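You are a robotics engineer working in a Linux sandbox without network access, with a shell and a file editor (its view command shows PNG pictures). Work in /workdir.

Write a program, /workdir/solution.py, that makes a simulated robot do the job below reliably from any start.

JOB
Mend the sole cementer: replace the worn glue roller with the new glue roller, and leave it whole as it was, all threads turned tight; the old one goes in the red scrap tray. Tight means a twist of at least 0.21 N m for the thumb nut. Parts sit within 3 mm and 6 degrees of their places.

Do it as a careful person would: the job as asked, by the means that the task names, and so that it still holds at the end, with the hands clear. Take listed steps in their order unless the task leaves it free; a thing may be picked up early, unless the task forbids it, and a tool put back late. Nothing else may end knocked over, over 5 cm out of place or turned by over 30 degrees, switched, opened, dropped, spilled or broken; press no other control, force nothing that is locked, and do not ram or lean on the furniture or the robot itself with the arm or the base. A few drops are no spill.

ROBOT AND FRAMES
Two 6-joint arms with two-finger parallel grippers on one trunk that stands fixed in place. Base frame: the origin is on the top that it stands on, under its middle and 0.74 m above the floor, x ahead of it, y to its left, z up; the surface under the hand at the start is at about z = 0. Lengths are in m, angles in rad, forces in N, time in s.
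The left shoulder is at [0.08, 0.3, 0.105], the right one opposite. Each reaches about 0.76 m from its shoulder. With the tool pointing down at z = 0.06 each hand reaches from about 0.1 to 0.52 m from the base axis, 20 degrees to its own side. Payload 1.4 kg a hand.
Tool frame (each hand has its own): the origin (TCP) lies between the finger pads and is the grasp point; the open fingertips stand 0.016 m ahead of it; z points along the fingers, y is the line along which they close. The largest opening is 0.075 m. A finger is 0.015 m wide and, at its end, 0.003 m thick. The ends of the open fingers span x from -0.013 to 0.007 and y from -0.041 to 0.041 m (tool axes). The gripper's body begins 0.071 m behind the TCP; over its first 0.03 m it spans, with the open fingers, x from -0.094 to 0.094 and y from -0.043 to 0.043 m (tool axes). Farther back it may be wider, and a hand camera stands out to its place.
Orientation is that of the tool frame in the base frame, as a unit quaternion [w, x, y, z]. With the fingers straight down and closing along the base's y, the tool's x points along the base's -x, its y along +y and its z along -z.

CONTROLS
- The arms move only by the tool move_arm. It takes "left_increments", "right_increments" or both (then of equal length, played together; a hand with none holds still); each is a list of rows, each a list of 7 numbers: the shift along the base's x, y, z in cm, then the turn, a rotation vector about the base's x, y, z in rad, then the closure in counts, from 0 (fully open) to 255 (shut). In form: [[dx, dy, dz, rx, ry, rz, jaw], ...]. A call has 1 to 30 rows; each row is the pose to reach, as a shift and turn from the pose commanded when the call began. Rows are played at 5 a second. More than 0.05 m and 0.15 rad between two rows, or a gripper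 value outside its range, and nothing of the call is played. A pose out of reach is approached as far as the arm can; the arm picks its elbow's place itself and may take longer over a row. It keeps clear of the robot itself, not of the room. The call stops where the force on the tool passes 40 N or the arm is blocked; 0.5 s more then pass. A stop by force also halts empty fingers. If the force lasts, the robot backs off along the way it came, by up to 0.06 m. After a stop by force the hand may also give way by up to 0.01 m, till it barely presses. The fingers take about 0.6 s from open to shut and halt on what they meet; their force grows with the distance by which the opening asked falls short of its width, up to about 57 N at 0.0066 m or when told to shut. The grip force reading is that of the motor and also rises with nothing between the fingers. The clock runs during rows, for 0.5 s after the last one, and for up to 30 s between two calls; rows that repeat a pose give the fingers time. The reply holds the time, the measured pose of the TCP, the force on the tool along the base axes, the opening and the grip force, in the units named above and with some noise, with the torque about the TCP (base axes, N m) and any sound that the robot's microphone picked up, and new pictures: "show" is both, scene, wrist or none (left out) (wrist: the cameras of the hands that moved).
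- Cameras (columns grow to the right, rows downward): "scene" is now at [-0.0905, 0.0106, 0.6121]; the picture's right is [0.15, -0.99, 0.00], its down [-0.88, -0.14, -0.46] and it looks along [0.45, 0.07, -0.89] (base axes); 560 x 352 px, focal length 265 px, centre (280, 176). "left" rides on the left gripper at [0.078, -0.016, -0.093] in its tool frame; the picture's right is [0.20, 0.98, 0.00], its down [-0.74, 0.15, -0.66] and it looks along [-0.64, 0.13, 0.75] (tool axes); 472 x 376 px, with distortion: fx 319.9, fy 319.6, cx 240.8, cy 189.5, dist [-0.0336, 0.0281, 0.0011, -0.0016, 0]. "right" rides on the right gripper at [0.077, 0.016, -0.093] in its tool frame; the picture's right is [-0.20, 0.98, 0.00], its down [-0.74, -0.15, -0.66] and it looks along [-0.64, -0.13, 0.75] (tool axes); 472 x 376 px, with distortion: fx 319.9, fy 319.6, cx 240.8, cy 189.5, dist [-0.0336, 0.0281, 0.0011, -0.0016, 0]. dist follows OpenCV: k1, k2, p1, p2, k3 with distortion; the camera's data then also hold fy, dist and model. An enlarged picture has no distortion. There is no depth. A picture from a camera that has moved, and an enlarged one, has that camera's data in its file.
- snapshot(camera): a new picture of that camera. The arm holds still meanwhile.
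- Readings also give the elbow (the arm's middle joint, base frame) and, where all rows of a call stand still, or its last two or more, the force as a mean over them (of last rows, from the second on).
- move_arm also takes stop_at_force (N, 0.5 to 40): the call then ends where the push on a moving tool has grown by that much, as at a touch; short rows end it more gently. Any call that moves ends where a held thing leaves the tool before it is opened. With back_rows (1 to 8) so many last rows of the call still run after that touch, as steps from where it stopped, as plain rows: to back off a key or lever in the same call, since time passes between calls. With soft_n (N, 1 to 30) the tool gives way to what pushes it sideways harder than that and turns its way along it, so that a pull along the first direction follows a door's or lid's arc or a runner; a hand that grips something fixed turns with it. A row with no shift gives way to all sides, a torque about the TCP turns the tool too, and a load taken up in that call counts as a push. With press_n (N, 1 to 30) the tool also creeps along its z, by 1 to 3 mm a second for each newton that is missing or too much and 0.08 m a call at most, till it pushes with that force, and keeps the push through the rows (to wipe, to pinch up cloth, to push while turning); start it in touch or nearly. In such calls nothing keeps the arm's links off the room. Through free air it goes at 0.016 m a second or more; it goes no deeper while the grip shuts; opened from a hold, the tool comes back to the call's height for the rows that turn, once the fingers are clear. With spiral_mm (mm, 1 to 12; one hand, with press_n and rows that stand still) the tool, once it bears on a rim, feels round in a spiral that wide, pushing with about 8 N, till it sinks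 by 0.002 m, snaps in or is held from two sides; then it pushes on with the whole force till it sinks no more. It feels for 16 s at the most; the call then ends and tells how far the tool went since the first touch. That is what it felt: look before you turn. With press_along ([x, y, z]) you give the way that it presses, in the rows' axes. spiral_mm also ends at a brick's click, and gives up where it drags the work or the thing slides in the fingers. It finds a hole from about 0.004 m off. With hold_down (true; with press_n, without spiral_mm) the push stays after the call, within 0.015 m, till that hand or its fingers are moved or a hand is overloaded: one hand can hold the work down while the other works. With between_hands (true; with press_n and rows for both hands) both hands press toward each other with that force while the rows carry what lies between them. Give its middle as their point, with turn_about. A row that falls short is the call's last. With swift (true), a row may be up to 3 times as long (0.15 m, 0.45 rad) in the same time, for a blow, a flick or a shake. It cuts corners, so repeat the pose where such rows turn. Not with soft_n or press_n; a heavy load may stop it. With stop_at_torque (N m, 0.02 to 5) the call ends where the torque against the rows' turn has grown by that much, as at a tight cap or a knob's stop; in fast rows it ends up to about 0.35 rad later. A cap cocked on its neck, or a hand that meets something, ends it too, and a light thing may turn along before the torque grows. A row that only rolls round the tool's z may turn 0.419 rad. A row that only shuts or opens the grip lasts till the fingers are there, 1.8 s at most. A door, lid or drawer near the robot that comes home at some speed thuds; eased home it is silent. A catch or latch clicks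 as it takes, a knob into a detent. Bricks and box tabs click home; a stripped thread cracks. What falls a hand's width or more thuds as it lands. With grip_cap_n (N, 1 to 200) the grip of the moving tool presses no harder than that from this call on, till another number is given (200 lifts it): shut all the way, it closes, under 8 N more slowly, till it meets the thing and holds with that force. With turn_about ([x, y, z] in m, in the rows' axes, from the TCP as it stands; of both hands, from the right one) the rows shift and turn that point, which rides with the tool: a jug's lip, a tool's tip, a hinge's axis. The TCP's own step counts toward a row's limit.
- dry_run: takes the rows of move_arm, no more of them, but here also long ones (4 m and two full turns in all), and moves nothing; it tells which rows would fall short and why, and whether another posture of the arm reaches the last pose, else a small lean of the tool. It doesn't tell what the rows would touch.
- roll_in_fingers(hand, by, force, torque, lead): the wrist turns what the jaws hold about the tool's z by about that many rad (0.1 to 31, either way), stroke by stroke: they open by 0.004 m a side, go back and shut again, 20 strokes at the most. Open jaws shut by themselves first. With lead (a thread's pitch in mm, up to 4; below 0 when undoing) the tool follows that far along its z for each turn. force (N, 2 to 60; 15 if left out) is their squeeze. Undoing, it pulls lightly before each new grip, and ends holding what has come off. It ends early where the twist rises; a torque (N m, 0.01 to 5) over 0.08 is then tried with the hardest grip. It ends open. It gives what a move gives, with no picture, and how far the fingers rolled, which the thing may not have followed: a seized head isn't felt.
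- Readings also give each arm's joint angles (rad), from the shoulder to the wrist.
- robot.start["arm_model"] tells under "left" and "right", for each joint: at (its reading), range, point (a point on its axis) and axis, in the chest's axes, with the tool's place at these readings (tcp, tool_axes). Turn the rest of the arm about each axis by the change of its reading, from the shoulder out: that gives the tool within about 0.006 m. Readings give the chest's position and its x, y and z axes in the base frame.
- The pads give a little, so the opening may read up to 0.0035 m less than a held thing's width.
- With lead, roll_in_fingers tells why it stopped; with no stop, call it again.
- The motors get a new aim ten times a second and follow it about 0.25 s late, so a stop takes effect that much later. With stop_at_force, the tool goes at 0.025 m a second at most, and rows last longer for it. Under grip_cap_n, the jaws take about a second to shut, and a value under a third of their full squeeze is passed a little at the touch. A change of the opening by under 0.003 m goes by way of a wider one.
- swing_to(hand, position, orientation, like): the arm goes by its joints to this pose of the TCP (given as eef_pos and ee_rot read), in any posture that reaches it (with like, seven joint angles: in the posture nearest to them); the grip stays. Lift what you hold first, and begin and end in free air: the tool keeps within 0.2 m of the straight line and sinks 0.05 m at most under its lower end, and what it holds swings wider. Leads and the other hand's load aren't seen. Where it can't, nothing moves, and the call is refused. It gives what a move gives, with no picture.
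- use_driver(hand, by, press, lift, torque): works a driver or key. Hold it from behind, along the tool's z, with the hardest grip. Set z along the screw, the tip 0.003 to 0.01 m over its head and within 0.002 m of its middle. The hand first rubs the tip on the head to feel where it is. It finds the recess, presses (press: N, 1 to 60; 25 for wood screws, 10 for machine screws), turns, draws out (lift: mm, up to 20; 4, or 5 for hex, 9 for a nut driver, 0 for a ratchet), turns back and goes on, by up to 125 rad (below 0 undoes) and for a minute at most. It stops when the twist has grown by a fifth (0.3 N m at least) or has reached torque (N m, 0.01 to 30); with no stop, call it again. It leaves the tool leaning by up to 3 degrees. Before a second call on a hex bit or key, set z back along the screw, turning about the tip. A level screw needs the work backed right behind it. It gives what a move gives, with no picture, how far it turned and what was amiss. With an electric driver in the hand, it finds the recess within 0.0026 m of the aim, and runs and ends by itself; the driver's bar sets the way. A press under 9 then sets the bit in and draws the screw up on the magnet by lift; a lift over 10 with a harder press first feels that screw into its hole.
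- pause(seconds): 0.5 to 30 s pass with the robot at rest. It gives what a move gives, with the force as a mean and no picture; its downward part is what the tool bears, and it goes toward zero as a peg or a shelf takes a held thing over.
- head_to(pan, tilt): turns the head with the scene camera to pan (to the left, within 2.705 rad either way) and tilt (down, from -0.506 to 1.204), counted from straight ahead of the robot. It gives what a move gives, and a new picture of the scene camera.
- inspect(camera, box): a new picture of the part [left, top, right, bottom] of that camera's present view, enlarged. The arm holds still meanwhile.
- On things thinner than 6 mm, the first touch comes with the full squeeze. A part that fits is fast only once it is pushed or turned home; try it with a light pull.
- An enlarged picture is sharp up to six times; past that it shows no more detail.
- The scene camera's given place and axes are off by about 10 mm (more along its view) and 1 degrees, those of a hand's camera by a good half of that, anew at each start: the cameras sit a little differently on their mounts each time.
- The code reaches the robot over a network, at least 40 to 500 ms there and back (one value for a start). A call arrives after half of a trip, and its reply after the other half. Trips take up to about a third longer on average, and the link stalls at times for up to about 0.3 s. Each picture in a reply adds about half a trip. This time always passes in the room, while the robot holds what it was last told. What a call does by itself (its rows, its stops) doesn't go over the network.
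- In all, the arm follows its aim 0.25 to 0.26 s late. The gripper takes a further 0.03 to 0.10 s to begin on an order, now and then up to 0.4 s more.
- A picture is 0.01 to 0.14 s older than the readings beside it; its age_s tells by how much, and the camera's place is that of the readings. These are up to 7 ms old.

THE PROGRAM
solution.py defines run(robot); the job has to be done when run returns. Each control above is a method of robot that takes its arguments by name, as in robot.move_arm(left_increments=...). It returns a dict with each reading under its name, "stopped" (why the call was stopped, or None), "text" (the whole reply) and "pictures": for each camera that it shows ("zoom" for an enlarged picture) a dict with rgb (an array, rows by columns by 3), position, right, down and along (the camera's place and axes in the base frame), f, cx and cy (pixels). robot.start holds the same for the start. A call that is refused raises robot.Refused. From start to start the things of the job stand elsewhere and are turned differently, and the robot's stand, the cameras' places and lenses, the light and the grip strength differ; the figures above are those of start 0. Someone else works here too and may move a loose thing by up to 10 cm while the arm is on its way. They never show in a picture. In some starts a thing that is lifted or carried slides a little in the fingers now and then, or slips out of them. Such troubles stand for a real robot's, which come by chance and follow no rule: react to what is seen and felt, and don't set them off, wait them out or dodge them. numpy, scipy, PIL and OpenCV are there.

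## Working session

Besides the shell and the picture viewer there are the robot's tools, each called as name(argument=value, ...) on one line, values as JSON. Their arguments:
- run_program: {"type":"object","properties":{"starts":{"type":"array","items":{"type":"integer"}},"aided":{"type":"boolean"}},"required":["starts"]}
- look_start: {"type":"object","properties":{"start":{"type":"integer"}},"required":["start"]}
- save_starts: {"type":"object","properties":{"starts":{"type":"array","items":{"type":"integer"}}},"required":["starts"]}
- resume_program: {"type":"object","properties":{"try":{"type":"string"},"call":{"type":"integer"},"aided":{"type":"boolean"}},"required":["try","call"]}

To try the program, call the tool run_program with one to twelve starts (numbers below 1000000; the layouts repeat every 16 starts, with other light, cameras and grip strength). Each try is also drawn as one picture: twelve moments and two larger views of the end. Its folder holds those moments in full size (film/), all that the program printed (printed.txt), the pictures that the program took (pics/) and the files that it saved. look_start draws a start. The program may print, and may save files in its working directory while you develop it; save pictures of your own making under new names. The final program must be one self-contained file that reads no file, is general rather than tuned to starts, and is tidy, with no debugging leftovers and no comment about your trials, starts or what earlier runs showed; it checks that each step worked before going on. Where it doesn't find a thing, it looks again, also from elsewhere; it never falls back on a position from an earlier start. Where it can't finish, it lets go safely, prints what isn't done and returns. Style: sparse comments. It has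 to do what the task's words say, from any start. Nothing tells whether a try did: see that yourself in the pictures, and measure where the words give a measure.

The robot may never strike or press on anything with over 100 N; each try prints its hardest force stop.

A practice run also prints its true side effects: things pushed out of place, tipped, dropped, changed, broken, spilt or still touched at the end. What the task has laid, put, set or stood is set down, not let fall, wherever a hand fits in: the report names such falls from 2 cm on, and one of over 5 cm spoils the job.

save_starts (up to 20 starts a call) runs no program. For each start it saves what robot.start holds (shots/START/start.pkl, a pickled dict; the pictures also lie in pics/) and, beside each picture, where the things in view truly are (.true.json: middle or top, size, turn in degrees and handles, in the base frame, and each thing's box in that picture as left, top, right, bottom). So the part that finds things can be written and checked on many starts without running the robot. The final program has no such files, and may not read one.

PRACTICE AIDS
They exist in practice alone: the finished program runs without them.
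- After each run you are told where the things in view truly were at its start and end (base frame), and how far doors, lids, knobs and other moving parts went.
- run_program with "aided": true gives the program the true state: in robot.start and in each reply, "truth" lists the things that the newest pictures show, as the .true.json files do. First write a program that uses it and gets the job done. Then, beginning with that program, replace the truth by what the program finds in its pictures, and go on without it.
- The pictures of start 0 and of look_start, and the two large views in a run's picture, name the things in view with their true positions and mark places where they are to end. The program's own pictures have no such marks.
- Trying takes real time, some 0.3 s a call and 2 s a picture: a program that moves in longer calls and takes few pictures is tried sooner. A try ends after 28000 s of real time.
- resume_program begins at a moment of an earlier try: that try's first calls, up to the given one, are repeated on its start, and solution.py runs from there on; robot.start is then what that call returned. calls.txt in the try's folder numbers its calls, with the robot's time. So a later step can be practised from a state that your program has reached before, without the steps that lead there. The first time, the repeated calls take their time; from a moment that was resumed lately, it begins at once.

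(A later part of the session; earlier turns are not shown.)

```bash
cd /workdir && cat devfoot.py dev.py build.sh resume.py lg.sh show.py
```

```text
# ---- dev
import pickle, re, time, traceback, copy
np.set_printoptions(precision=1, suppress=True, linewidth=200)
LOG = []; NOTES = []; LINES = []; TRUTH = {}
def say(*a):
    LINES.append(f"[{len(LOG)}] " + " ".join(str(x) for x in a))
def mmdeg(s): return np.r_[s[:3] / MM, s[3:] / DEG]
def note(kind, name, match, T=None, view=None, bodies=None, others=()):
    say(f"#{len(NOTES)}" if view is not None and bodies else "", kind, name, "%.2f" % match, mmdeg(gap(T, np.eye(4))) if T is not None else "")
    if view is not None and bodies:
        pack = lambda bs: [([(type(s).__name__, s.__dict__) for s in sh], T) for sh, T in bs]
        NOTES.append(dict(kind=kind, name=name, match=match, call=view.call, cam=view.cam, T=view.T.copy(), hidden=cv2.imencode('.png', view.hidden)[1], bodies=pack(bodies), others=pack(others)))
_vi = View.__init__
def _vinit(self, p):
    _vi(self, p); self.call, self.cam = p.get('call'), p.get('cam')
View.__init__ = _vinit
def truth(name):
    return [(np.round(np.array(t['centre']) * 1e3).astype(int).tolist(), t['yaw'], t['tilt']) for t in TRUTH.get('last', []) if t['name'] == name and 'centre' in t]
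STATES = {}
def check(b, part):
    T = pose([.175, .07, 0]) @ inv(b.frame.T) @ part.T; c = apply(T, (part.corners.min(0) + part.corners.max(0)) / 2)
    ts = [t for t in TRUTH.get('last', []) if t['name'] == part.name and 'centre' in t]
    mine = f"at {c / MM} rot {rotvec(T[:3, :3]) / DEG}"
    if not ts: return say('   check', part.name, mine)
    t = min(ts, key=lambda t: norm(t['centre'] - c))
    say('   check', part.name, mine, 'err', (c - t['centre']) / MM, 'true yaw/tilt', t['yaw'], t['tilt'])
AK = 'q aim bias play travel opening sightings mount states inverse weights'.split()
def staged(b, steps):
    first = 0
    if globals().get('RESUME'):
        s = RESUME['state']; first = s['k']
        for a, d in zip(b.arms, s['arms']): a.__dict__.update(d); a.load = b.parts[d['load']] if d['load'] is not None else None
        for p, d in zip(b.parts, s['parts']): p.__dict__.update(d)
        b.__dict__.update(s['bench']); b.overview()
        first = RESUME.get('first', first)
    for k, step in list(enumerate(list(steps) + [None]))[first:]:
        STATES[k] = copy.deepcopy(dict(k=k, call=len(LOG), readings={x: y for x, y in b.link.readings.items() if x != 'pictures'},
            bench={x: y for x, y in b.__dict__.items() if isinstance(y, np.ndarray)},
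            arms=[{**{x: getattr(a, x) for x in AK if hasattr(a, x)}, 'load': b.parts.index(a.load) if a.load else None} for a in b.arms],
            parts=[{x: getattr(p, x) for x in ('T', 'held', 'seated')} for p in b.parts]))
        if step is None or k > globals().get('LAST', 99): return
        say(f"===== step {k} t={b.link.readings['time']}", [getattr(x, '__name__', None) or getattr(x, 'name', x) for x in step])
        yield step
class Spy:
    def __init__(s, r): s.r = r; s.start = {**RESUME['state']['readings'], **r.start} if globals().get('RESUME') else r.start; s.Refused = r.Refused
    def __getattr__(s, name):
        def f(**k):
            r = getattr(s.r, name)(**k)
            for c, p in r.get('pictures', {}).items(): p['call'], p['cam'] = len(LOG), c
            q = dict(r); q['pictures'] = {c: {**p, 'rgb': cv2.imencode('.jpg', np.ascontiguousarray(p['rgb'][..., ::-1]), [1, 97, cv2.IMWRITE_JPEG_SAMPLING_FACTOR, cv2.IMWRITE_JPEG_SAMPLING_FACTOR_444])[1]} for c, p in r.get('pictures', {}).items()}
            LOG.append((name, k, q))
            if name not in ('snapshot', 'inspect'): TRUTH['last'] = []
            if r.get('truth') and r.get('pictures'): TRUTH['last'] = TRUTH.get('last', []) + [t for t in r['truth'] if t not in TRUTH.get('last', [])]
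            ex = [l for l in r['text'].split('\n') if not re.match(r'(left_|right_|chest|time|head|left joints allow|right joints allow|taken|[\d.]+ times|.*mean over)', l)]
            if ex or r['stopped']: say('   >>', name, r['stopped'], ex)
            return r
        return f
_run = globals().get('trial') or run
def run(robot):
    t0 = time.time(); c0 = time.process_time()
    try: _run(Spy(robot))
    except Exception: say(traceback.format_exc()); print('CRASH')
    finally:
        say('real %.0f cpu %.0f' % (time.time() - t0, time.process_time() - c0))
        open('log.txt', 'w').write('\n'.join(LINES) + '\n')
        pickle.dump(dict(start={k: v for k, v in Spy(robot).start.items() if k != 'pictures'}, log=LOG, notes=NOTES, states=STATES), open('log.pkl', 'wb'))
import glob,pickle,sys,time
for _f in sorted(glob.glob('/workdir/src/*.py')): exec(compile(open(_f).read(),_f,'exec'))
np.set_printoptions(precision=2,suppress=True,linewidth=200)
M0=pose([.175,.07,0])
def whole(m):
    F,P,N,B=m
    return [(F,M0),(P,shifted(M0,[0,0,.132])),(N,shifted(M0,[.024,.066,.1335])),(N,shifted(M0,[-.024,-.066,.1335])),(B,shifted(M0,[0,.084,.094])),(B,M0@pose([0,-.084,.094],turn(Z*np.pi)))]
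def draw(view,bodies,others=(),sc=2,gam=0.75,label=''):
    im=cv2.resize((255*(np.clip(view.rgb,0,255)/255)**gam).astype(np.uint8)[...,::-1],None,fx=sc,fy=sc,interpolation=cv2.INTER_CUBIC)
    cs,_=cv2.findContours(cv2.resize(view.hidden,None,fx=sc,fy=sc),cv2.RETR_LIST,cv2.CHAIN_APPROX_SIMPLE); cv2.drawContours(im,cs,-1,(255,0,255),1)
    t=Trace(view,bodies,others); o,c=t.measure(3)
    for p,oo,cc in zip(t.pixels,o,c):
        cv2.circle(im,tuple(int(round(x*16)) for x in (p+.5)*sc-.5),16,(0,255,0) if abs(oo)<1.5 and cc>.4 else (0,0,255),-1,cv2.LINE_AA,4)
    cv2.putText(im,label,(3,14),0,0.5,(0,255,255),1)
    return im
def mont(ims,nc,out='tmp/a.png'):
    H=max(i.shape[0] for i in ims); W=max(i.shape[1] for i in ims); nr=(len(ims)+nc-1)//nc
    M=np.zeros((nr*H,nc*W,3),np.uint8)
    for k,im in enumerate(ims): M[k//nc*H:k//nc*H+im.shape[0],k%nc*W:k%nc*W+im.shape[1]]=im
    cv2.imwrite(out,M)
def tcp(r,h):
    q=r[h+'_ee_rot']; return pose(r[h+'_eef_pos'],Rotation.from_quat([*q[1:],q[0]]).as_matrix())
def mmdeg(s): return np.r_[s[:3]/MM,s[3:]/DEG]
def fk2(m,q):
    T=pose([0,0,.105]); ax=[];pt=[]
    for a,p,q0,qq in zip(m['axis'],m['point'],m['at'],q):
        a=np.array(a,float);p=np.array(p)
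        if not a.any(): continue
        a=unit(a); ax.append(T[:3,:3]@a); pt.append(apply(T,p)); R=turn(a*(qq-q0)); T=T@pose(p-R@p,R)
    T=T@pose(m['tcp'],turn(rotvec(np.array(m['tool_axes']).T))); ax=np.array(ax);pt=np.array(pt)
    return T,np.c_[np.cross(ax,T[:3,3]-pt),ax].T,ax,pt
def move_pts(P,idx,B0,B1):
    S0=[(s,T) for sh,T in B0 for s in sh]; S1=[(s,T) for sh,T in B1 for s in sh]; Q=P.copy()
    for k in np.unique(idx):
        (a,Ta),(b,Tb)=S0[k],S1[k]; m=idx==k; l=apply(inv(Ta),P[m])-a.centre
        if isinstance(a,Outline):
            l=l+a.centre; d=np.diff(a.points,axis=0); u=np.clip(((l[:,None]-a.points[:-1])*d).sum(-1)/(d*d).sum(-1),0,1)
            j=norm(a.points[:-1]+u[...,None]*d-l[:,None]).argmin(1); u=u[np.arange(len(j)),j][:,None]
            l=b.points[j]*(1-u)+b.points[j+1]*u-b.centre
        elif isinstance(a,Box): l=l/a.half*b.half
        else: l=l*(a.along*b.half/a.half+(1-a.along)*b.radius/a.radius)
        Q[m]=apply(Tb,l+b.centre)
    return Q
def bundle(items,p,free,iters=(4,3,3,2),ps=2.0,anchor=None):
    """items: (view, fn(p)->bodies)"""
    p0=dict(p); n=len(free)
    for reach in iters:
        H=np.eye(n)/ps**2; g=np.array([(p0[k]-p[k])/ps**2 for k in free]); keep=[]; cache={}; rr=[]
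        for item in items:
            group=item if isinstance(item,list) else [item]; parts=[]
            for v,fn in group[::-1]:
                v.T=group[0][0].T
                if fn not in cache: cache[fn]=(fn(p),[fn({**p,k:p[k]+.01}) for k in free])
                B0,Bs=cache[fn]; t=Trace(v,B0,getattr(v,'others',()),pitch=4); o,c=t.measure(reach)
                w=t.weight*c/(1+(o/(reach*.4))**2)**2/4
                A=np.einsum('ni,nik->nk',t.across,t.flow(v.T))
                B=np.array([((v.project(move_pts(t.points,t.solid,B0,b))-t.pixels)*t.across).sum(1)/.01 for b in Bs]).T
                parts.append((o,w,A,B))
            o,w,A,B=[np.concatenate(x) for x in zip(*parts)]
            Ai=np.linalg.inv(A.T@(A*w[:,None])+np.diag((spread(3,1) if anchor is None else anchor)**-2)); AB=A.T@(B*w[:,None]); Ao=A.T@(w*o)
            if anchor is not None: Ao=Ao+gap(inv(v.read)@v.T,np.eye(4))/anchor**2
            H+=B.T@(B*w[:,None])-AB.T@Ai@AB; g+=B.T@(w*o)-AB.T@Ai@Ao; keep.append((v,Ai,AB,Ao)); rr.append(np.sqrt((w*o*o).sum()/w.sum()))
        d=np.linalg.solve(H,g)
        for k,x in zip(free,d): p[k]+=x
        for v,Ai,AB,Ao in keep:
            s=Ai@(Ao-AB@d); v.T=v.T@inv(pose(s[:3],turn(s[3:])))
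        print('rms %.3f'%np.mean(rr),end=' ')
    print('\n'+' '.join(f'{k}={p[k]:.1f}({s:.1f})' for k,s in zip(free,np.sqrt(np.diag(np.linalg.inv(H))))))
def q6(r,h): return np.delete(np.array(r[h+'_joint angles'],float),2)
def ik2(m,T,q):
    q=q.copy()
    for _ in range(12):
        T0,J,_,_=fk2(m,np.insert(q,2,0)); q+=np.linalg.solve(J,gap(T,T0))
    return q
def note(*a,**k): pass
def say(*a): print(*a)
def loadrun(d):
    d=glob.glob(f'/workdir/runs/{d}')[-1]; return pickle.load(open(d+'/log.pkl','rb'))
def getview(R,call,cam=None):
    ps=R['log'][call][2]['pictures']; p=dict(ps[cam] if cam else list(ps.values())[0]); p['rgb']=cv2.imdecode(p['rgb'],1)[...,::-1]; return View(p)
def unpack(bs):
    out=[]
    for sh,T in bs:
        S=[]
        for n,d in sh: o=object.__new__(globals()[n]); o.__dict__.update(d); S.append(o)
        out.append((S,T))
    return out
def getnote(R,i):
    n=R['notes'][i]; v=getview(R,n['call'],n['cam']); v.T=n['T']; v.hidden=cv2.imdecode(n['hidden'],0); return v,unpack(n['bodies']),unpack(n['others'])
def check(*a): pass
class FakeLink:
    def __init__(s,r): s.readings=dict(r)
class FakeRobot:
    def __init__(s,r): s.start=r
def restore(R,k):
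    s=R['states'][k]; b=Mechanic(FakeRobot(s['readings']))
    for a,d in zip(b.arms,s['arms']): a.__dict__.update(d); a.load=b.parts[d['load']] if d['load'] is not None else None
    for p,d in zip(b.parts,s['parts']): p.__dict__.update(d)
    b.__dict__.update(s['bench']); return b
#!/bin/bash
cd /workdir; cat src/*.py $1 devfoot.py > solution.py; python3 -m py_compile solution.py
# resume.py RUNGLOB step [last] [first] -> writes res.py (give it to build.sh), prints the call number
import sys,glob,pickle,base64,zlib
d=glob.glob('runs/'+sys.argv[1])[-1]; R=pickle.load(open(d+'/log.pkl','rb')); s=R['states'][int(sys.argv[2])]
n=len(open(d+'/calls.txt').read().strip().split('\n')); last=int(open(d+'/calls.txt').read().strip().split('\n')[-1].split()[0])
D=dict(state=s)
if len(sys.argv)>4: D['first']=int(sys.argv[4])
open('res.py','w').write(f"\nimport pickle,base64,zlib\nRESUME=pickle.loads(zlib.decompress(base64.b64decode({base64.b64encode(zlib.compress(pickle.dumps(D)))!r})))\nLAST={sys.argv[3] if len(sys.argv)>3 else 99}\n")
print(d,'call',s['call']+last-len(R['log']))
#!/bin/bash
# lg.sh RUN [exclude-regex]
grep -v "${2:-travel\| watch }" runs/$1/log.txt | cut -c1-190 | sed 's/  */ /g; s/\[ /[/g; s/ \]/]/g; s/true yaw.tilt//' | awk '{k=$0; sub(/#[0-9]+/,"",k); if(k!=p) print; p=k}'
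# show.py RUNGLOB ncols scale items...   item: N (note overlay), rN (note raw), cN (call picture raw)
from dev import *
R=loadrun(sys.argv[1]); nc=int(sys.argv[2]); sc=float(sys.argv[3]); ims=[]
for a in sys.argv[4:]:
    if '_' in a: R=loadrun(a); continue
    if a[0] in 'rc':
        v=getnote(R,int(a[1:]))[0] if a[0]=='r' else getview(R,int(a[1:])-1)
        p=R['log'][v.call if hasattr(v,'call') else (R['notes'][int(a[1:])]['call'] if a[0]=='r' else int(a[1:])-1)][2]['pictures']; im=cv2.imdecode(list(p.values())[0]['rgb'],1)
        im=cv2.resize((255*(im/255)**.75).astype(np.uint8),None,fx=sc,fy=sc,interpolation=cv2.INTER_CUBIC); cv2.putText(im,a,(3,14),0,.5,(0,255,255),1); ims.append(im)
    else: n=R['notes'][int(a)]; ims.append(draw(*getnote(R,int(a)),sc=sc,label=f"{a} {n['kind']} {n['match']:.2f}"))
mont(ims,nc)
```

View /workdir/start0/pics/000_scene.png

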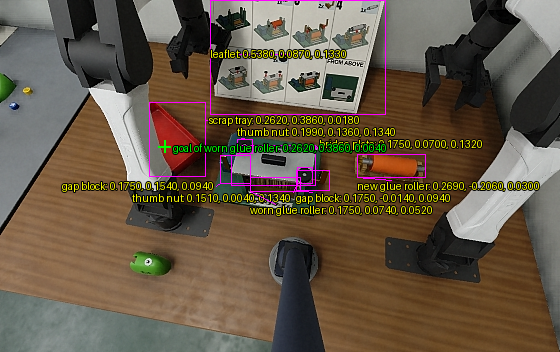

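```bash
cd /workdir && grep -h "seized" runs/015_*/log.txt | awk '{k=$3" "$4; w=$(NF-1); if(!(k in mn)||w<mn[k])mn[k]=w; if(w>mx[k])mx[k]=w; n[k]++} END{for(k in n) print k,n[k],mn[k],mx[k]}'; grep -h "seized gap" runs/015_*/log.txt | awk '{print $5}' | sort | uniq -c; grep -h " mount " runs/015_*/log.txt | awk '{print $4}' | sort | tr '\n' ' '; echo; grep -h ">>" runs/015_*/log.txt | sed 's/^\[[0-9]*\]//; s/[0-9.]\+/N/g' | sort | uniq -c | sort -rn | head -30; tail -qn1 runs/015_*/log.txt
```

```text
worn glue 5 0.0434 0.0436
pressure roller 11 0.0334 0.0338
new glue 4 0.0433 0.0434
bridge plate 11 0.0136 0.0139
thumb nut 370 0.0 0.0289
gap block 20 0.0027 0.0028
     16 0.0027
      4 0.0028
0.84 0.85 0.85 0.86 0.87 0.87 0.88 0.89 0.89 0.90 0.90 0.90 0.90 0.90 0.90 0.91 0.91 0.91 0.91 0.92 0.92 0.92 0.93 
      6     >> move_arm stopped in row N (left hand): the torque grew by the amount asked; the commanded pose is now the measured one ['stopped in row N (left hand): the torque grew by the amount asked; the commanded pose is now the measured one']
      4     >> move_arm stopped in row N (right hand): the torque grew by the amount asked; the commanded pose is now the measured one ['stopped in row N (right hand): the torque grew by the amount asked; the commanded pose is now the measured one']
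      4     >> move_arm stopped in row N (left hand): the force on the tool passed its limit at N N (the readings are from after the stop); the commanded pose is now the measured one ['stops so far: N, the hardest at N N', 'stopped in row N (left hand): the force on the tool passed its limit at N N (the readings are from after the stop); the commanded pose is now the measured one']
      2     >> move_arm None ['right hand out of reach, approached as far as the arm can: row N (row N: joint N at its end (N is at the shoulder); short by N m and N rad)']
      1     >> move_arm stopped in row N (right hand): the held thing left the tool; the commanded pose is now the measured one ['stopped in row N (right hand): the held thing left the tool; the commanded pose is now the measured one']
      1     >> move_arm stopped in row N (left hand): the held thing left the tool; the commanded pose is now the measured one ['stopped in row N (left hand): the held thing left the tool; the commanded pose is now the measured one']
[280] real 683 cpu 32
[91] real 271 cpu 12
[472] real 896 cpu 59
[179] real 478 cpu 17
[181] real 520 cpu 16
[168] real 448 cpu 15
[667] real 1597 cpu 75
[654] real 1487 cpu 72
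[210] real 550 cpu 23
[184] real 478 cpu 17
[256] real 587 cpu 27
[669] real 1343 cpu 77
```

```bash
cd /workdir && ./lg.sh 015_start107 "travel\| watch \|sight\|twist\|seized thumb" | head -230 | cut -c1-150
```

```text
[0] ===== step 0 t=0.0 ['locate_machine']
[1] #0 survey sole cementer 0.82 [150. 65.7 7.2 0.4 0.5 -0.1]
[3] machine 0.83 [155.8 76.7 0. 0. 0. 0.]
[3] ===== step 1 t=5.3 ['get_bearings', 'left']
[4] mount left 0.91 [9.4 -2.1 -1. -0.4 -0. 0.2]
[10] ===== step 2 t=17.6 ['park', 'left', 'thumb nut', 170, -50]
[64] pull 0.3 0.0283 [-1.9 1.6 -10.9]
[70] pull 0.4 0.0284 [-2. 3.7 -11.8]
[78] pull 5.9 0.0286 [-1. 2.3 -2.4]
[78] strokes 13
[80] #11 measure thumb nut n=25 0.79 [0.1 -0.3 0.2 0.2 0. 0.]
[80] check thumb nut at [347.7 22.5 20.1] rot [0.1 -0.3 0.3] err [1.7 -2.5 -0.9]  -87.0 1
[83] down 0.003 [-0.3 -0.6 -1.2 -0.2 -0.2 -0.2] [-0.6 -1.4 3.9]
[84] down 0.006 [-0.3 -0.6 -1.4 -0.2 -0.2 -0.2] [0.8 -2. 6.]
[88] #13 measure thumb nut n=44 0.79 [-0.4 0.3 1.4 -0. -0.2 -0.]
[88] check thumb nut at [344.3 19.7 7.9] rot [-0.2 -0.4 -0.2] err [1.3 -1.3 -0.1]  -88.0 0
[88] ===== step 3 t=183.1 ['rest', 'left']
[89] ===== step 4 t=187.9 ['get_bearings', 'right']
[90] mount right 0.92 [-5. -1.1 5.7 -0.6 -0. 0.5]
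[96] ===== step 5 t=200.8 ['park', 'right', 'thumb nut', 170, -145]
[151] pull 0.2 0.0283 [-0.8 -5.6 -8.5]
[157] pull 0.2 0.0286 [1.1 -2.7 -8.]
[165] pull 4.7 0.0286 [0.3 -2.9 -1.9]
[165] strokes 13
[167] #24 measure thumb nut n=22 0.78 [0.4 -0. -0. -0.2 0. 0.]
[167] check thumb nut at [342.9 -75.8 21.9] rot [-0.3 0.5 -0.1] err [-2.1 4.2 -2.1]  -44.0 0
[170] down 0.003 [-0.4 0.1 -2.1 -0.1 0.2 -0.2] [0.4 0.7 5.1]
[171] down 0.006 [-0.4 0. -2.4 -0.2 0.1 -0.1] [-2.5 -1.9 4.2]
[175] #26 measure thumb nut n=35 0.71 [-0. -0.6 0.1 -0.4 -0.1 -0.]
[175] check thumb nut at [344.4 -75.4 5.6] rot [-0.6 -0. -0.1] err [-2.6 4.6 -2.4]  -44.0 0
[175] ===== step 6 t=365.2 ['rest', 'right']
[176] ===== step 7 t=369.5 ['park', 'left', 'bridge plate', 100, -2, 12]
[181] seized bridge plate 0.0137 54.9
[182] lift [-0.2 -0.5 -2.1 -0.3 -0.2 0.1] [-1. 2.3 -4.5] 0.0137
[183] lift [-0.1 0.3 -2.5 -0.3 -0.1 0.] [-1.3 2. -5.8] 0.0137
[185] #30 measure bridge plate n=181 0.93 [-0.2 -0. -0.1 -0. -0.2 0.]
[185] check bridge plate at [174.8 70.2 152.4] rot [-0.3 -0.4 0.] err [-0.2 0.2 -0.6]  -90.0 0
[187] #33 measure bridge plate n=87 0.95 [-0. -0.2 -0.4 -0.1 0.3 0.1]
[187] check bridge plate at [272.9 68. 84.9] rot [-0.1 0.5 0.3] err [-0.1 -1. -1.1]  -90.0 0
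[191] down 0.003 [0.3 -1.1 -1.2 -0.3 -0.3 -0.2] [-0.4 0.5 3.5]
[192] down 0.006 [0.4 -1.1 -1.5 -0.3 -0.3 -0.1] [-0.2 -1. 3.8]
[196] #35 measure bridge plate n=89 0.94 [0.9 0.6 -0.3 0.1 0.5 0.]
[196] check bridge plate at [276.1 67.4 25.] rot [-0.1 0. -0.2] err [-0.9 -0.6 -1.]  -90.0 0
[196] ===== step 8 t=390.0 ['rest', 'left']
[197] ===== step 9 t=394.0 ['park', 'right', 'pressure roller', 0, -235]
[203] seized pressure roller 0.0335 55.2
[204] lift [0.1 0.8 -0.3 0.2 -0.2 -0.1] [-1.6 -3.2 -6.6] 0.0335
[205] lift [0.1 1.8 0.6 0.6 0.1 0.1] [-1.7 -4.1 -6.1] 0.0335
[207] #39 measure pressure roller n=96 0.66 [0.1 0.2 0. -0.1 0. 0.1]
[207] check pressure roller at [175.4 71.7 130.1] rot [0.4 0. 0.1] err [0.4 -0.3 0.1]  -90.0 0
[209] #42 measure pressure roller n=63 0.60 [-0. -0.1 -0.1 0.1 -0. 0.]
[209] check pressure roller at [176.5 -160. 31.8] rot [0.8 -0.1 0.] err [0.5 2. -1.2]  -90.0 1
[213] down 0.003 [0.1 1. -0.8 0.2 0. -0.2] [-0.2 -0.2 1.4]
[214] down 0.006 [0.1 1.2 -1. 0.2 0. -0.1] [0.1 -0.9 5.2]
[218] #44 measure pressure roller n=51 0.48 [-3.2 0.5 -1. 0.1 0. 0.1]
[218] check pressure roller at [171.6 -163.1 15.1] rot [0.3 0. -0.] err [-0.4 2.9 -1.9]  -90.0 11
[218] ===== step 10 t=419.0 ['park', 'right', 'gap block', 172, -235]
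[226] seized gap block 0.0027 54.7
[227] lift [-0.5 0.2 -2.7 -0.1 0.1 -0.4] [0.4 -1. -3.5] 0.0027
[228] lift [-0.3 -0. -1.7 0. -0. -0.2] [-2. -2.8 -3.7] 0.0027
[229] lift [-0.2 0. -1.3 -0. 0. -0.3] [-1. -2.6 -3.9] 0.0027
[231] #48 measure gap block n=141 0.83 [0.4 -0.1 0.3 -0.3 -0.1 -0.1]
[231] check gap block at [174.3 -13.7 151.] rot [0.2 -0.5 179.6] err [0.3 -0.7 -0.]  -91.0 0
[233] #51 measure gap block n=45 0.68 [0.2 -0.2 0.1 0.1 0.1 -0.5]
[233] check gap block at [349.5 -163.1 45.3] rot [-1.2 -0. 179.1] err [-0.5 3.9 1.3]  -91.0 0
[236] down 0.003 [-0.9 0.2 0.5 0.1 -0. 0.1] [-0.4 -1. 3.2]
[240] #53 measure gap block n=67 0.68 [-0.5 -0.1 -0.2 1.1 0.4 0.1]
[240] check gap block at [346.5 -164.7 30.1] rot [-0.5 1.6 179.9] err [-0.5 4.3 0.1]  -90.0 0
[240] ===== step 11 t=441.3 ['rest', 'right']
[241] ===== step 12 t=446.6 ['park', 'left', 'gap block', 172, 40]
[246] seized gap block 0.0027 54.8
[247] lift [0.6 -1.1 -3.5 -0.1 -0. 0.1] [-0.9 1.3 -3.6] 0.0027
[248] lift [0.3 -0.8 -2.1 -0.2 -0.1 0.] [-1.6 0.8 -4.2] 0.0027
[249] lift [0.4 -0.8 -2.8 -0.2 -0.1 0.] [-0.3 1.4 -3.4] 0.0027
[251] #57 measure gap block n=135 0.73 [-0.3 0.4 0.9 0.5 0.5 -0.2]
[251] check gap block at [174.4 153.9 150.1] rot [0.2 0.3 -0.2] err [0.4 -0.1 0.1]  90.0 1
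[253] #60 measure gap block n=48 0.72 [0.1 -0.1 0. -0.1 -0.3 -0.2]
[253] check gap block at [345.6 108.2 61.1] rot [-0.3 -0.5 -0.5] err [-0.4 -0.8 -1.9]  89.0 1
[256] down 0.003 [-0.1 -0.4 -1.5 -0.1 -0.2 -0.1] [-1.8 1.5 2.4]
[257] down 0.006 [-0.2 -0.3 -1.6 -0.1 -0.2 0.3] [-0.7 1.2 5.4]
[261] #62 measure gap block n=74 0.71 [0.9 -0.6 -1.4 1. 0.5 0.4]
[261] check gap block at [348. 109.1 26.8] rot [0.9 0.3 0.4] err [-0. -1.9 -3.2]  90.0 0
[261] ===== step 13 t=469.9 ['scrap', 'left', 'worn glue roller']
[270] seized worn glue roller 0.0436 54.9
[271] lift [0.4 -1.1 -2.1 0. -0.2 0.] [1. 0.3 -6.5] 0.0434
[272] lift [1.3 -2.7 0.5 -0.8 -0.5 0.3] [0.4 0.6 -5.5] 0.0434
[274] #66 measure worn glue roller n=83 0.70 [-0.2 0.7 1. 0.7 0. -0.2]
[274] check worn glue roller at [175.4 71.8 77.4] rot [0. -0.4 0.] err [0.4 -0.2 1.4]  -90.0 1
[275] lift [0.2 -2. -1.3 -0.6 -0.4 0.1] [0.4 0.7 -5.6] 0.0434
[276] lift [1.1 -3.2 -0.6 -0.8 -0.4 0.1] [-0.4 0.2 -5.7] 0.0434
[277] lift [1. -2.9 -1.9 -0.7 -0.4 0.1] [-0.8 1. -5.7] 0.0434
[278] lift [0.5 -2.8 -0.7 -1. -0.5 0.1] [-1.3 1.8 -5.7] 0.0434
[279] #68 survey scrap tray 0.63 [232.7 397.8 -1.4 -0.2 -0.1 7.]
[280] #69 locate scrap tray 0.52 [227.8 400.2 -1.7 -0.5 0. 7.8]
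[280] #70 locate scrap tray 0.52 [227.9 400.2 -1.7 0. -0.7 -172.2]
[280] check scrap tray at [247.3 393.6 15.8] rot [0. -0.7 -172.2] err [-0.7 1.6 -2.2]  -81.0 0
[283] #72 measure scrap tray n=70 0.92 [2.5 -0.5 -2.8 -1. 0.1 1.5]
[283] check scrap tray at [244.8 393.4 13.1] rot [0. 0.8 -170.7] err [-3.2 1.4 -4.9]  -81.0 0
[285] #74 measure worn glue roller n=75 0.69 [-0. -0.1 -0.3 -0.5 -0. 0.1]
[285] check worn glue roller at [245.4 390.9 65.1] rot [0.2 3.1 -169.9] err [-1.6 2.9 0.1]  100.0 2
[288] down 0.003 [-0.6 0.2 2. 0.3 0.1 -0.1] [-0.4 -0.4 6.7]
[292] #76 measure worn glue roller n=76 0.84 [4.4 0.2 0.6 0.9 -0. -0.1]
[292] check worn glue roller at [240.7 388.5 26.1] rot [0.1 0.6 -170.8] err [-2.3 2.5 0.1]  99.0 12
[292] ===== step 14 t=506.0 ['rest', 'left']
[293] ===== step 15 t=512.0 ['locate', 'new glue roller', 'orange']
[294] #77 survey new glue roller 0.69 [251.6 -204. -0.2 -0. 0. -7.6]
[295] #78 locate new glue roller 0.76 [250.3 -203.9 30. -0.2 0. -0.1]
[295] #79 locate new glue roller 0.64 [250.5 -204.3 29.7 -0. -0. -180.]
[295] check new glue roller at [269.3 -206.8 30.] rot [-0.2 0. -0.1] err [0.3 -0.8 0.]  -90.0 7
[295] ===== step 16 t=512.0 ['mount', 'right', 'new glue roller']
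[297] #81 measure new glue roller n=89 0.85 [-0.3 2.3 2.3 -0.5 -0. 0.5]
[297] check new glue roller at [269. -204.4 32.3] rot [-0.7 0. 0.4] err [-0. 1.6 2.3]  -90.0 7
[299] #83 measure new glue roller n=93 0.88 [0.3 0.9 -0.2 0.1 -0. -0.1]
[299] check new glue roller at [269.3 -203.5 32.1] rot [-0.6 0. 0.3] err [0.3 2.5 2.1]  -90.0 7
[304] seized new glue roller 0.0434 55.1
[305] lift [1.2 0.5 -1.1 0.1 -0.1 -0.] [-0.4 0.8 -4.9] 0.0434
[306] lift [0.6 0.3 -1. 0.1 -0.2 -0.] [-0.3 -0.2 -5.8] 0.0434
[307] lift [1.4 0.7 -0.4 0.1 -0.2 0.1] [-0.2 -0.7 -6.3] 0.0434
[308] #86 measure new glue roller n=98 0.76 [-0.4 0.6 -2.1 0.4 -0. -0.3]
[308] check new glue roller at [269.9 -202.5 79.6] rot [-0.1 -0.1 0.1] err [-0.1 3.5 0.6]  -90.0 7
[311] #88 measure new glue roller n=155 0.67 [0.3 0.1 -0.1 0. 0. 0.3]
[311] check new glue roller at [175.9 76.3 172.1] rot [1. -0.1 0.4] err [-0.1 0.3 0.1]  -90.0 8
[315] #91 measure new glue roller n=89 0.71 [-0.1 0.3 -0.1 0.1 0. -0.1]
[315] check new glue roller at [174.3 73.1 78.1] rot [-0.5 0.2 -0.5] err [0.3 0.1 0.1]  -90.0 7
[319] hover [-0.4 -0. 21.3 0.1 0.1 0.]
[320] push 2.4 [-0.2 0.5 13.8 0.4 -0.1 -0.] [0.3 0.6 -2.]
[321] push 2.4 [0.2 1. 6.5 0.3 -0.1 -0.] [0.6 0. -1.4]
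[322] push 4.3 [-0.2 1.1 0.9 0.3 -0.1 -0.] [0.1 1.3 1.8]
[326] #94 measure new glue roller n=53 0.70 [2. -1.2 -0.2 -1.1 -0. 1.9]
[326] check new glue roller at [176.6 74. 52.9] rot [-0.9 -0.1 1.9] err [0.6 -1. 0.9]  -90.0 7
[328] #96 measure new glue roller n=151 0.84 [-1. 0.9 -1.2 0.9 -0. -1.7]
[328] check new glue roller at [175.7 74.9 51.8] rot [0. -0.1 0.2] err [-0.3 -0.1 -0.2]  -90.0 7
[328] ===== step 17 t=548.2 ['mount', 'right', 'gap block']
[330] #99 measure gap block n=59 0.64 [0.2 -0.2 -0.1 -0.3 -0.6 -0.1]
[330] check gap block at [346.2 -164.4 30.] rot [0.5 1.1 179.8] err [-0.8 4.6 0.]  -90.0 0
[332] #101 measure gap block n=66 0.65 [-1.2 0.3 -0. 0.4 0.7 0.3]
[332] check gap block at [347.4 -164.8 29.8] rot [0.6 -1.7 -179.9] err [0.4 4.2 -0.2]  -90.0 0
[336] seized gap block 0.0027 54.8
[337] lift [-0.4 -0.1 -3.7 -0.2 0.6 0.1] [-0.5 -0.8 -3.9] 0.0027
[338] #104 measure gap block n=47 0.70 [0.1 -0.6 0.3 -0.5 -0.4 -0.1]
[338] check gap block at [346.9 -164.4 41.6] rot [-0.9 -1.2 -180.] err [-0.1 5.6 1.6]  -90.0 1
[341] #106 measure gap block n=155 0.85 [0.2 0.6 0.9 0.3 0.5 -0.4]
[341] check gap block at [175.2 -13.5 175.5] rot [-0.4 1.1 180.] err [0.2 -0.5 0.5]  -90.0 0
[345] #109 measure gap block n=133 0.79 [-0.1 -0.2 0.3 -0.1 0.1 -0.2]
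[345] check gap block at [174.9 -14. 154.7] rot [-0.5 -0.1 179.7] err [-0.1 -0. 0.7]  -90.0 1
[348] hover [-0.6 -0.3 55.7 0.1 0.1 0.]
[349] push 8.8 [0.3 2.2 54.1 1. -0.4 0.] [2.3 1.5 6.8]
[351] wiggled 9.1 [2.2 3.6 53.9 1.4 -0.8 0.2] [-0.1 -1.5 2.3]
[353] hover [-0.3 -0. 56.1 -0.3 0.1 -0.]
[354] push 9.3 [0. 1.1 54.4 1.2 -0.5 0.] [1.6 2.3 5.8]
[356] wiggled 0.8 [-0.6 0.6 46.7 0. 0.1 -0.1] [1.9 1.5 1.2]
[357] push 0.2 [-0.6 -0.3 33.9 -0.1 0. 0.] [0.7 2.2 1.2]
[358] push 1.7 [-0.4 0.2 23.1 -0.1 0.2 0.] [0.3 1.6 0.7]
[359] push 1.1 [-0.6 -0.1 10.3 -0.1 0.2 -0.1] [0.2 1.5 0.9]
[360] push 4.5 [-0.4 1. 1.3 0.5 -0. -0.1] [1.5 3.4 4.8]
[364] #112 measure gap block n=63 0.77 [-1.1 0.4 -1.5 0.1 -0.1 -0.2]
[364] check gap block at [175.3 -13.1 93.8] rot [0.1 -0.4 179.7] err [0.3 -0.1 -0.2]  -90.0 0
[366] #114 measure gap block n=194 0.88 [-0. 0.3 0.5 0.2 0.3 0.5]
[366] check gap block at [175.2 -13.4 94.2] rot [0.4 0.1 -179.8] err [0.2 -0.4 0.2]  -90.0 0
[366] ===== step 18 t=594.0 ['rest', 'right']
[367] ===== step 19 t=599.6 ['mount', 'left', 'gap block']
[369] #117 measure gap block n=58 0.65 [-0.4 -0.4 0.6 -0.2 0. -0.]
[369] check gap block at [347.5 108.7 27.5] rot [0.8 0.3 0.4] err [-0.5 -2.3 -2.5]  90.0 0
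[371] #119 measure gap block n=71 0.67 [0.1 0.4 -0.4 0.8 0.1 -0.2]
[371] check gap block at [347.5 109.3 26.7] rot [1.5 0.4 0.2] err [-0.5 -1.7 -3.3]  90.0 0
[375] seized gap block 0.0027 55.0
[376] lift [-0.3 0.1 -5.2 0.4 0.4 -0.1] [-0.1 -0.3 -3.8] 0.0027
[377] #122 measure gap block n=47 0.73 [-0.1 0.1 0.3 -1. -0.5 0.1]
[377] check gap block at [347.2 109.4 37.] rot [1. 0.3 0.2] err [-0.8 -2.6 -2.]  90.0 1
[380] #124 measure gap block n=159 0.79 [-0.1 0.9 0.9 0.4 0.5 0.2]
[380] check gap block at [175.2 154.4 180.1] rot [0.4 0. -0.] err [0.2 0.4 0.1]  90.0 1
[384] #127 measure gap block n=147 0.78 [0.1 0. 0.2 -0.1 0.2 0.]
[384] check gap block at [173.9 155.2 154.] rot [0.2 0.2 -0.] err [-0.1 0.2 1.]  90.0 1
[385] hover [-0.7 0.1 56.4 0.2 0.2 -0.]
[386] push -1.2 [0.5 0.2 44.7 0.1 -0.2 0.2] [0.9 -2. 1.3]
[387] push -0.7 [-0.2 0.3 32.8 -0.1 -0.3 0.3] [1.8 -0.6 1.6]
[388] push -1.0 [-0. -0.1 20.4 -0.1 -0.2 0.2] [-0.2 -1.4 -0.3]
[389] push -1.0 [-0. -0.1 8.1 -0. -0.2 0.2] [-0.2 -1.4 -0.2]
[390] push 3.6 [-0.2 -0.1 0.1 -0.5 -0.4 0.1] [-0.2 0.6 4.1]
[394] #130 measure gap block n=61 0.77 [0.4 -1.5 -0.9 1. 0.2 0.2]
[394] check gap block at [175.3 152.4 92.9] rot [0.5 -0.2 0.3] err [0.3 -1.6 -1.1]  90.0 0
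[396] #132 measure gap block n=142 0.81 [0. 0.8 0.7 0. -0.3 -0.5]
[396] check gap block at [175.1 153.2 93.6] rot [0.5 -0.5 -0.2] err [0.1 -0.8 -0.4]  90.0 0
[396] ===== step 20 t=629.9 ['rest', 'left']
[397] ===== step 21 t=636.2 ['mount', 'right', 'pressure roller']
[399] #135 measure pressure roller n=62 0.62 [0.2 0.6 -0.7 0.2 0. -0.]
[399] check pressure roller at [171.8 -162.5 14.4] rot [0.5 0. -0.] err [-0.2 3.5 -2.6]  -90.0 11
[401] #137 measure pressure roller n=66 0.60 [-0.1 0.8 0.4 -0.8 -0. 0.1]
[401] check pressure roller at [171.6 -161.7 14.9] rot [-0.2 0. 0.1] err [-0.4 4.3 -2.1]  -90.0 11
[408] seized pressure roller 0.0337 55.2
[409] lift [1.1 1.2 0.9 0.5 -0.5 0.] [-0.3 0.7 -5.5] 0.0337
[410] #140 measure pressure roller n=58 0.56 [0.6 0.4 -1.1 1.4 -0. 0.2]
[410] check pressure roller at [173.7 -160.1 29.8] rot [1.7 -0.6 0.3] err [1.7 4.9 -3.2]  -90.0 11
[413] #142 measure pressure roller n=78 0.61 [-1. -3.1 2.4 -1.1 0. -0.5]
[413] check pressure roller at [173.9 67.7 171.7] rot [0. -0.1 -0.3] err [-0.1 -0.3 -0.3]  -90.0 11
[417] #145 measure pressure roller n=105 0.68 [-0.2 -0.1 0.1 -0.1 -0. -0.]
[417] check pressure roller at [174.7 71.4 128.7] rot [-0.9 0.1 0.] err [-0.3 0.4 -0.3]  -90.0 10
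[422] hover [-0.3 -0.6 30.3 -0. -0.1 -0.1]
[423] push 2.9 [0.3 1.4 22.3 0.5 -0.2 -0.1] [1. 3. -2.]
[424] push -0.5 [0.1 0.6 7.6 0.3 -0.1 -0.2] [-0.2 1.2 -2.8]
[425] push 5.4 [-0.1 1. 1.7 0.5 -0. -0.] [0.2 0.9 3.]
[429] #148 measure pressure roller n=76 0.81 [0.3 0.7 -1. 0.4 0. 0.3]
[429] check pressure roller at [174.7 71.6 98.9] rot [1. -0.1 0.2] err [-0.3 0.6 -1.1]  -90.0 11
[431] #150 measure pressure roller n=130 0.74 [-0. -1.1 0.1 0.4 -0. 0.]
[431] check pressure roller at [174.7 70.5 99.] rot [1.3 -0.1 0.2] err [-0.3 -0.5 -1.]  -90.0 11
[431] ===== step 22 t=667.9 ['rest', 'right']
[432] ===== step 23 t=674.6 ['mount', 'left', 'bridge plate']
[434] #153 measure bridge plate n=91 0.94 [0.5 0.2 -0. -0.1 -0. -0.1]
[434] check bridge plate at [276.6 67.6 25.] rot [-0.2 0. -0.3] err [-0.4 -0.4 -1.]  -90.0 0
[436] #155 measure bridge plate n=89 0.94 [-0.1 0. -0.1 -0.1 0. 0.1]
[436] check bridge plate at [276.5 67.6 24.8] rot [-0.3 0. -0.2] err [-0.5 -0.4 -1.2]  -90.0 0
[440] seized bridge plate 0.0137 55.3
[441] lift [-1.5 0.9 -6.2 0.8 0.6 -0.1] [0.2 1.3 -5.3] 0.0137
[442] #158 measure bridge plate n=88 0.94 [-0.2 -0.2 0.3 0.1 -0. -0.]
[442] check bridge plate at [274.9 68.6 33.1] rot [0.8 0.7 -0.2] err [-0.1 -1.4 -0.9]  -90.0 1
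[445] #160 measure bridge plate n=178 0.91 [-0. 0.7 0.2 -0. -0.3 -0.]
[445] check bridge plate at [173.9 69.7 159.2] rot [0.8 0.3 -0.1] err [-0.1 -0.3 0.2]  -90.0 1
[449] #163 measure bridge plate n=178 0.90 [-0. -0.2 -0.1 0. -0. -0.]
[449] check bridge plate at [174.4 71.2 154.3] rot [0.3 0. 0.1] err [-0.6 0.2 0.3]  -90.0 0
[451] hover [0.1 -0.5 21.4 -0.1 -0.1 0.]
[452] push 0.5 [-0.3 0. 11.4 -0. -0.1 0.1] [0.9 -3. -0.8]
[453] push 0.7 [-0.1 0.1 4.3 -0.2 -0.2 0.1] [0.3 -1.9 -1.2]
[454] push 3.3 [-0.6 0.6 0. -0.1 -0.2 0.] [1.2 -2.3 3.6]
[458] #166 measure bridge plate n=86 0.94 [0.7 -0.1 -0.2 0.1 0.2 0.2]
[458] check bridge plate at [175.1 70.5 131.8] rot [-0.1 0.1 0.2] err [0.1 -0.5 -0.2]  -90.0 0
[460] #168 measure bridge plate n=216 0.88 [0. 0.2 0.2 0.1 0. 0.]
[460] check bridge plate at [175.1 70.7 132.] rot [0. 0.1 0.2] err [0.1 -0.3 0.]  -90.0 0
[460] ===== step 24 t=698.9 ['mount', 'left', 'thumb nut']
[462] #171 measure thumb nut n=37 0.75 [-0.1 1.6 0.5 0.1 -0.1 0.]
[462] check thumb nut at [344.3 21.3 8.4] rot [-0.1 -0.5 -0.2] err [1.3 0.3 0.4]  -88.0 0
```

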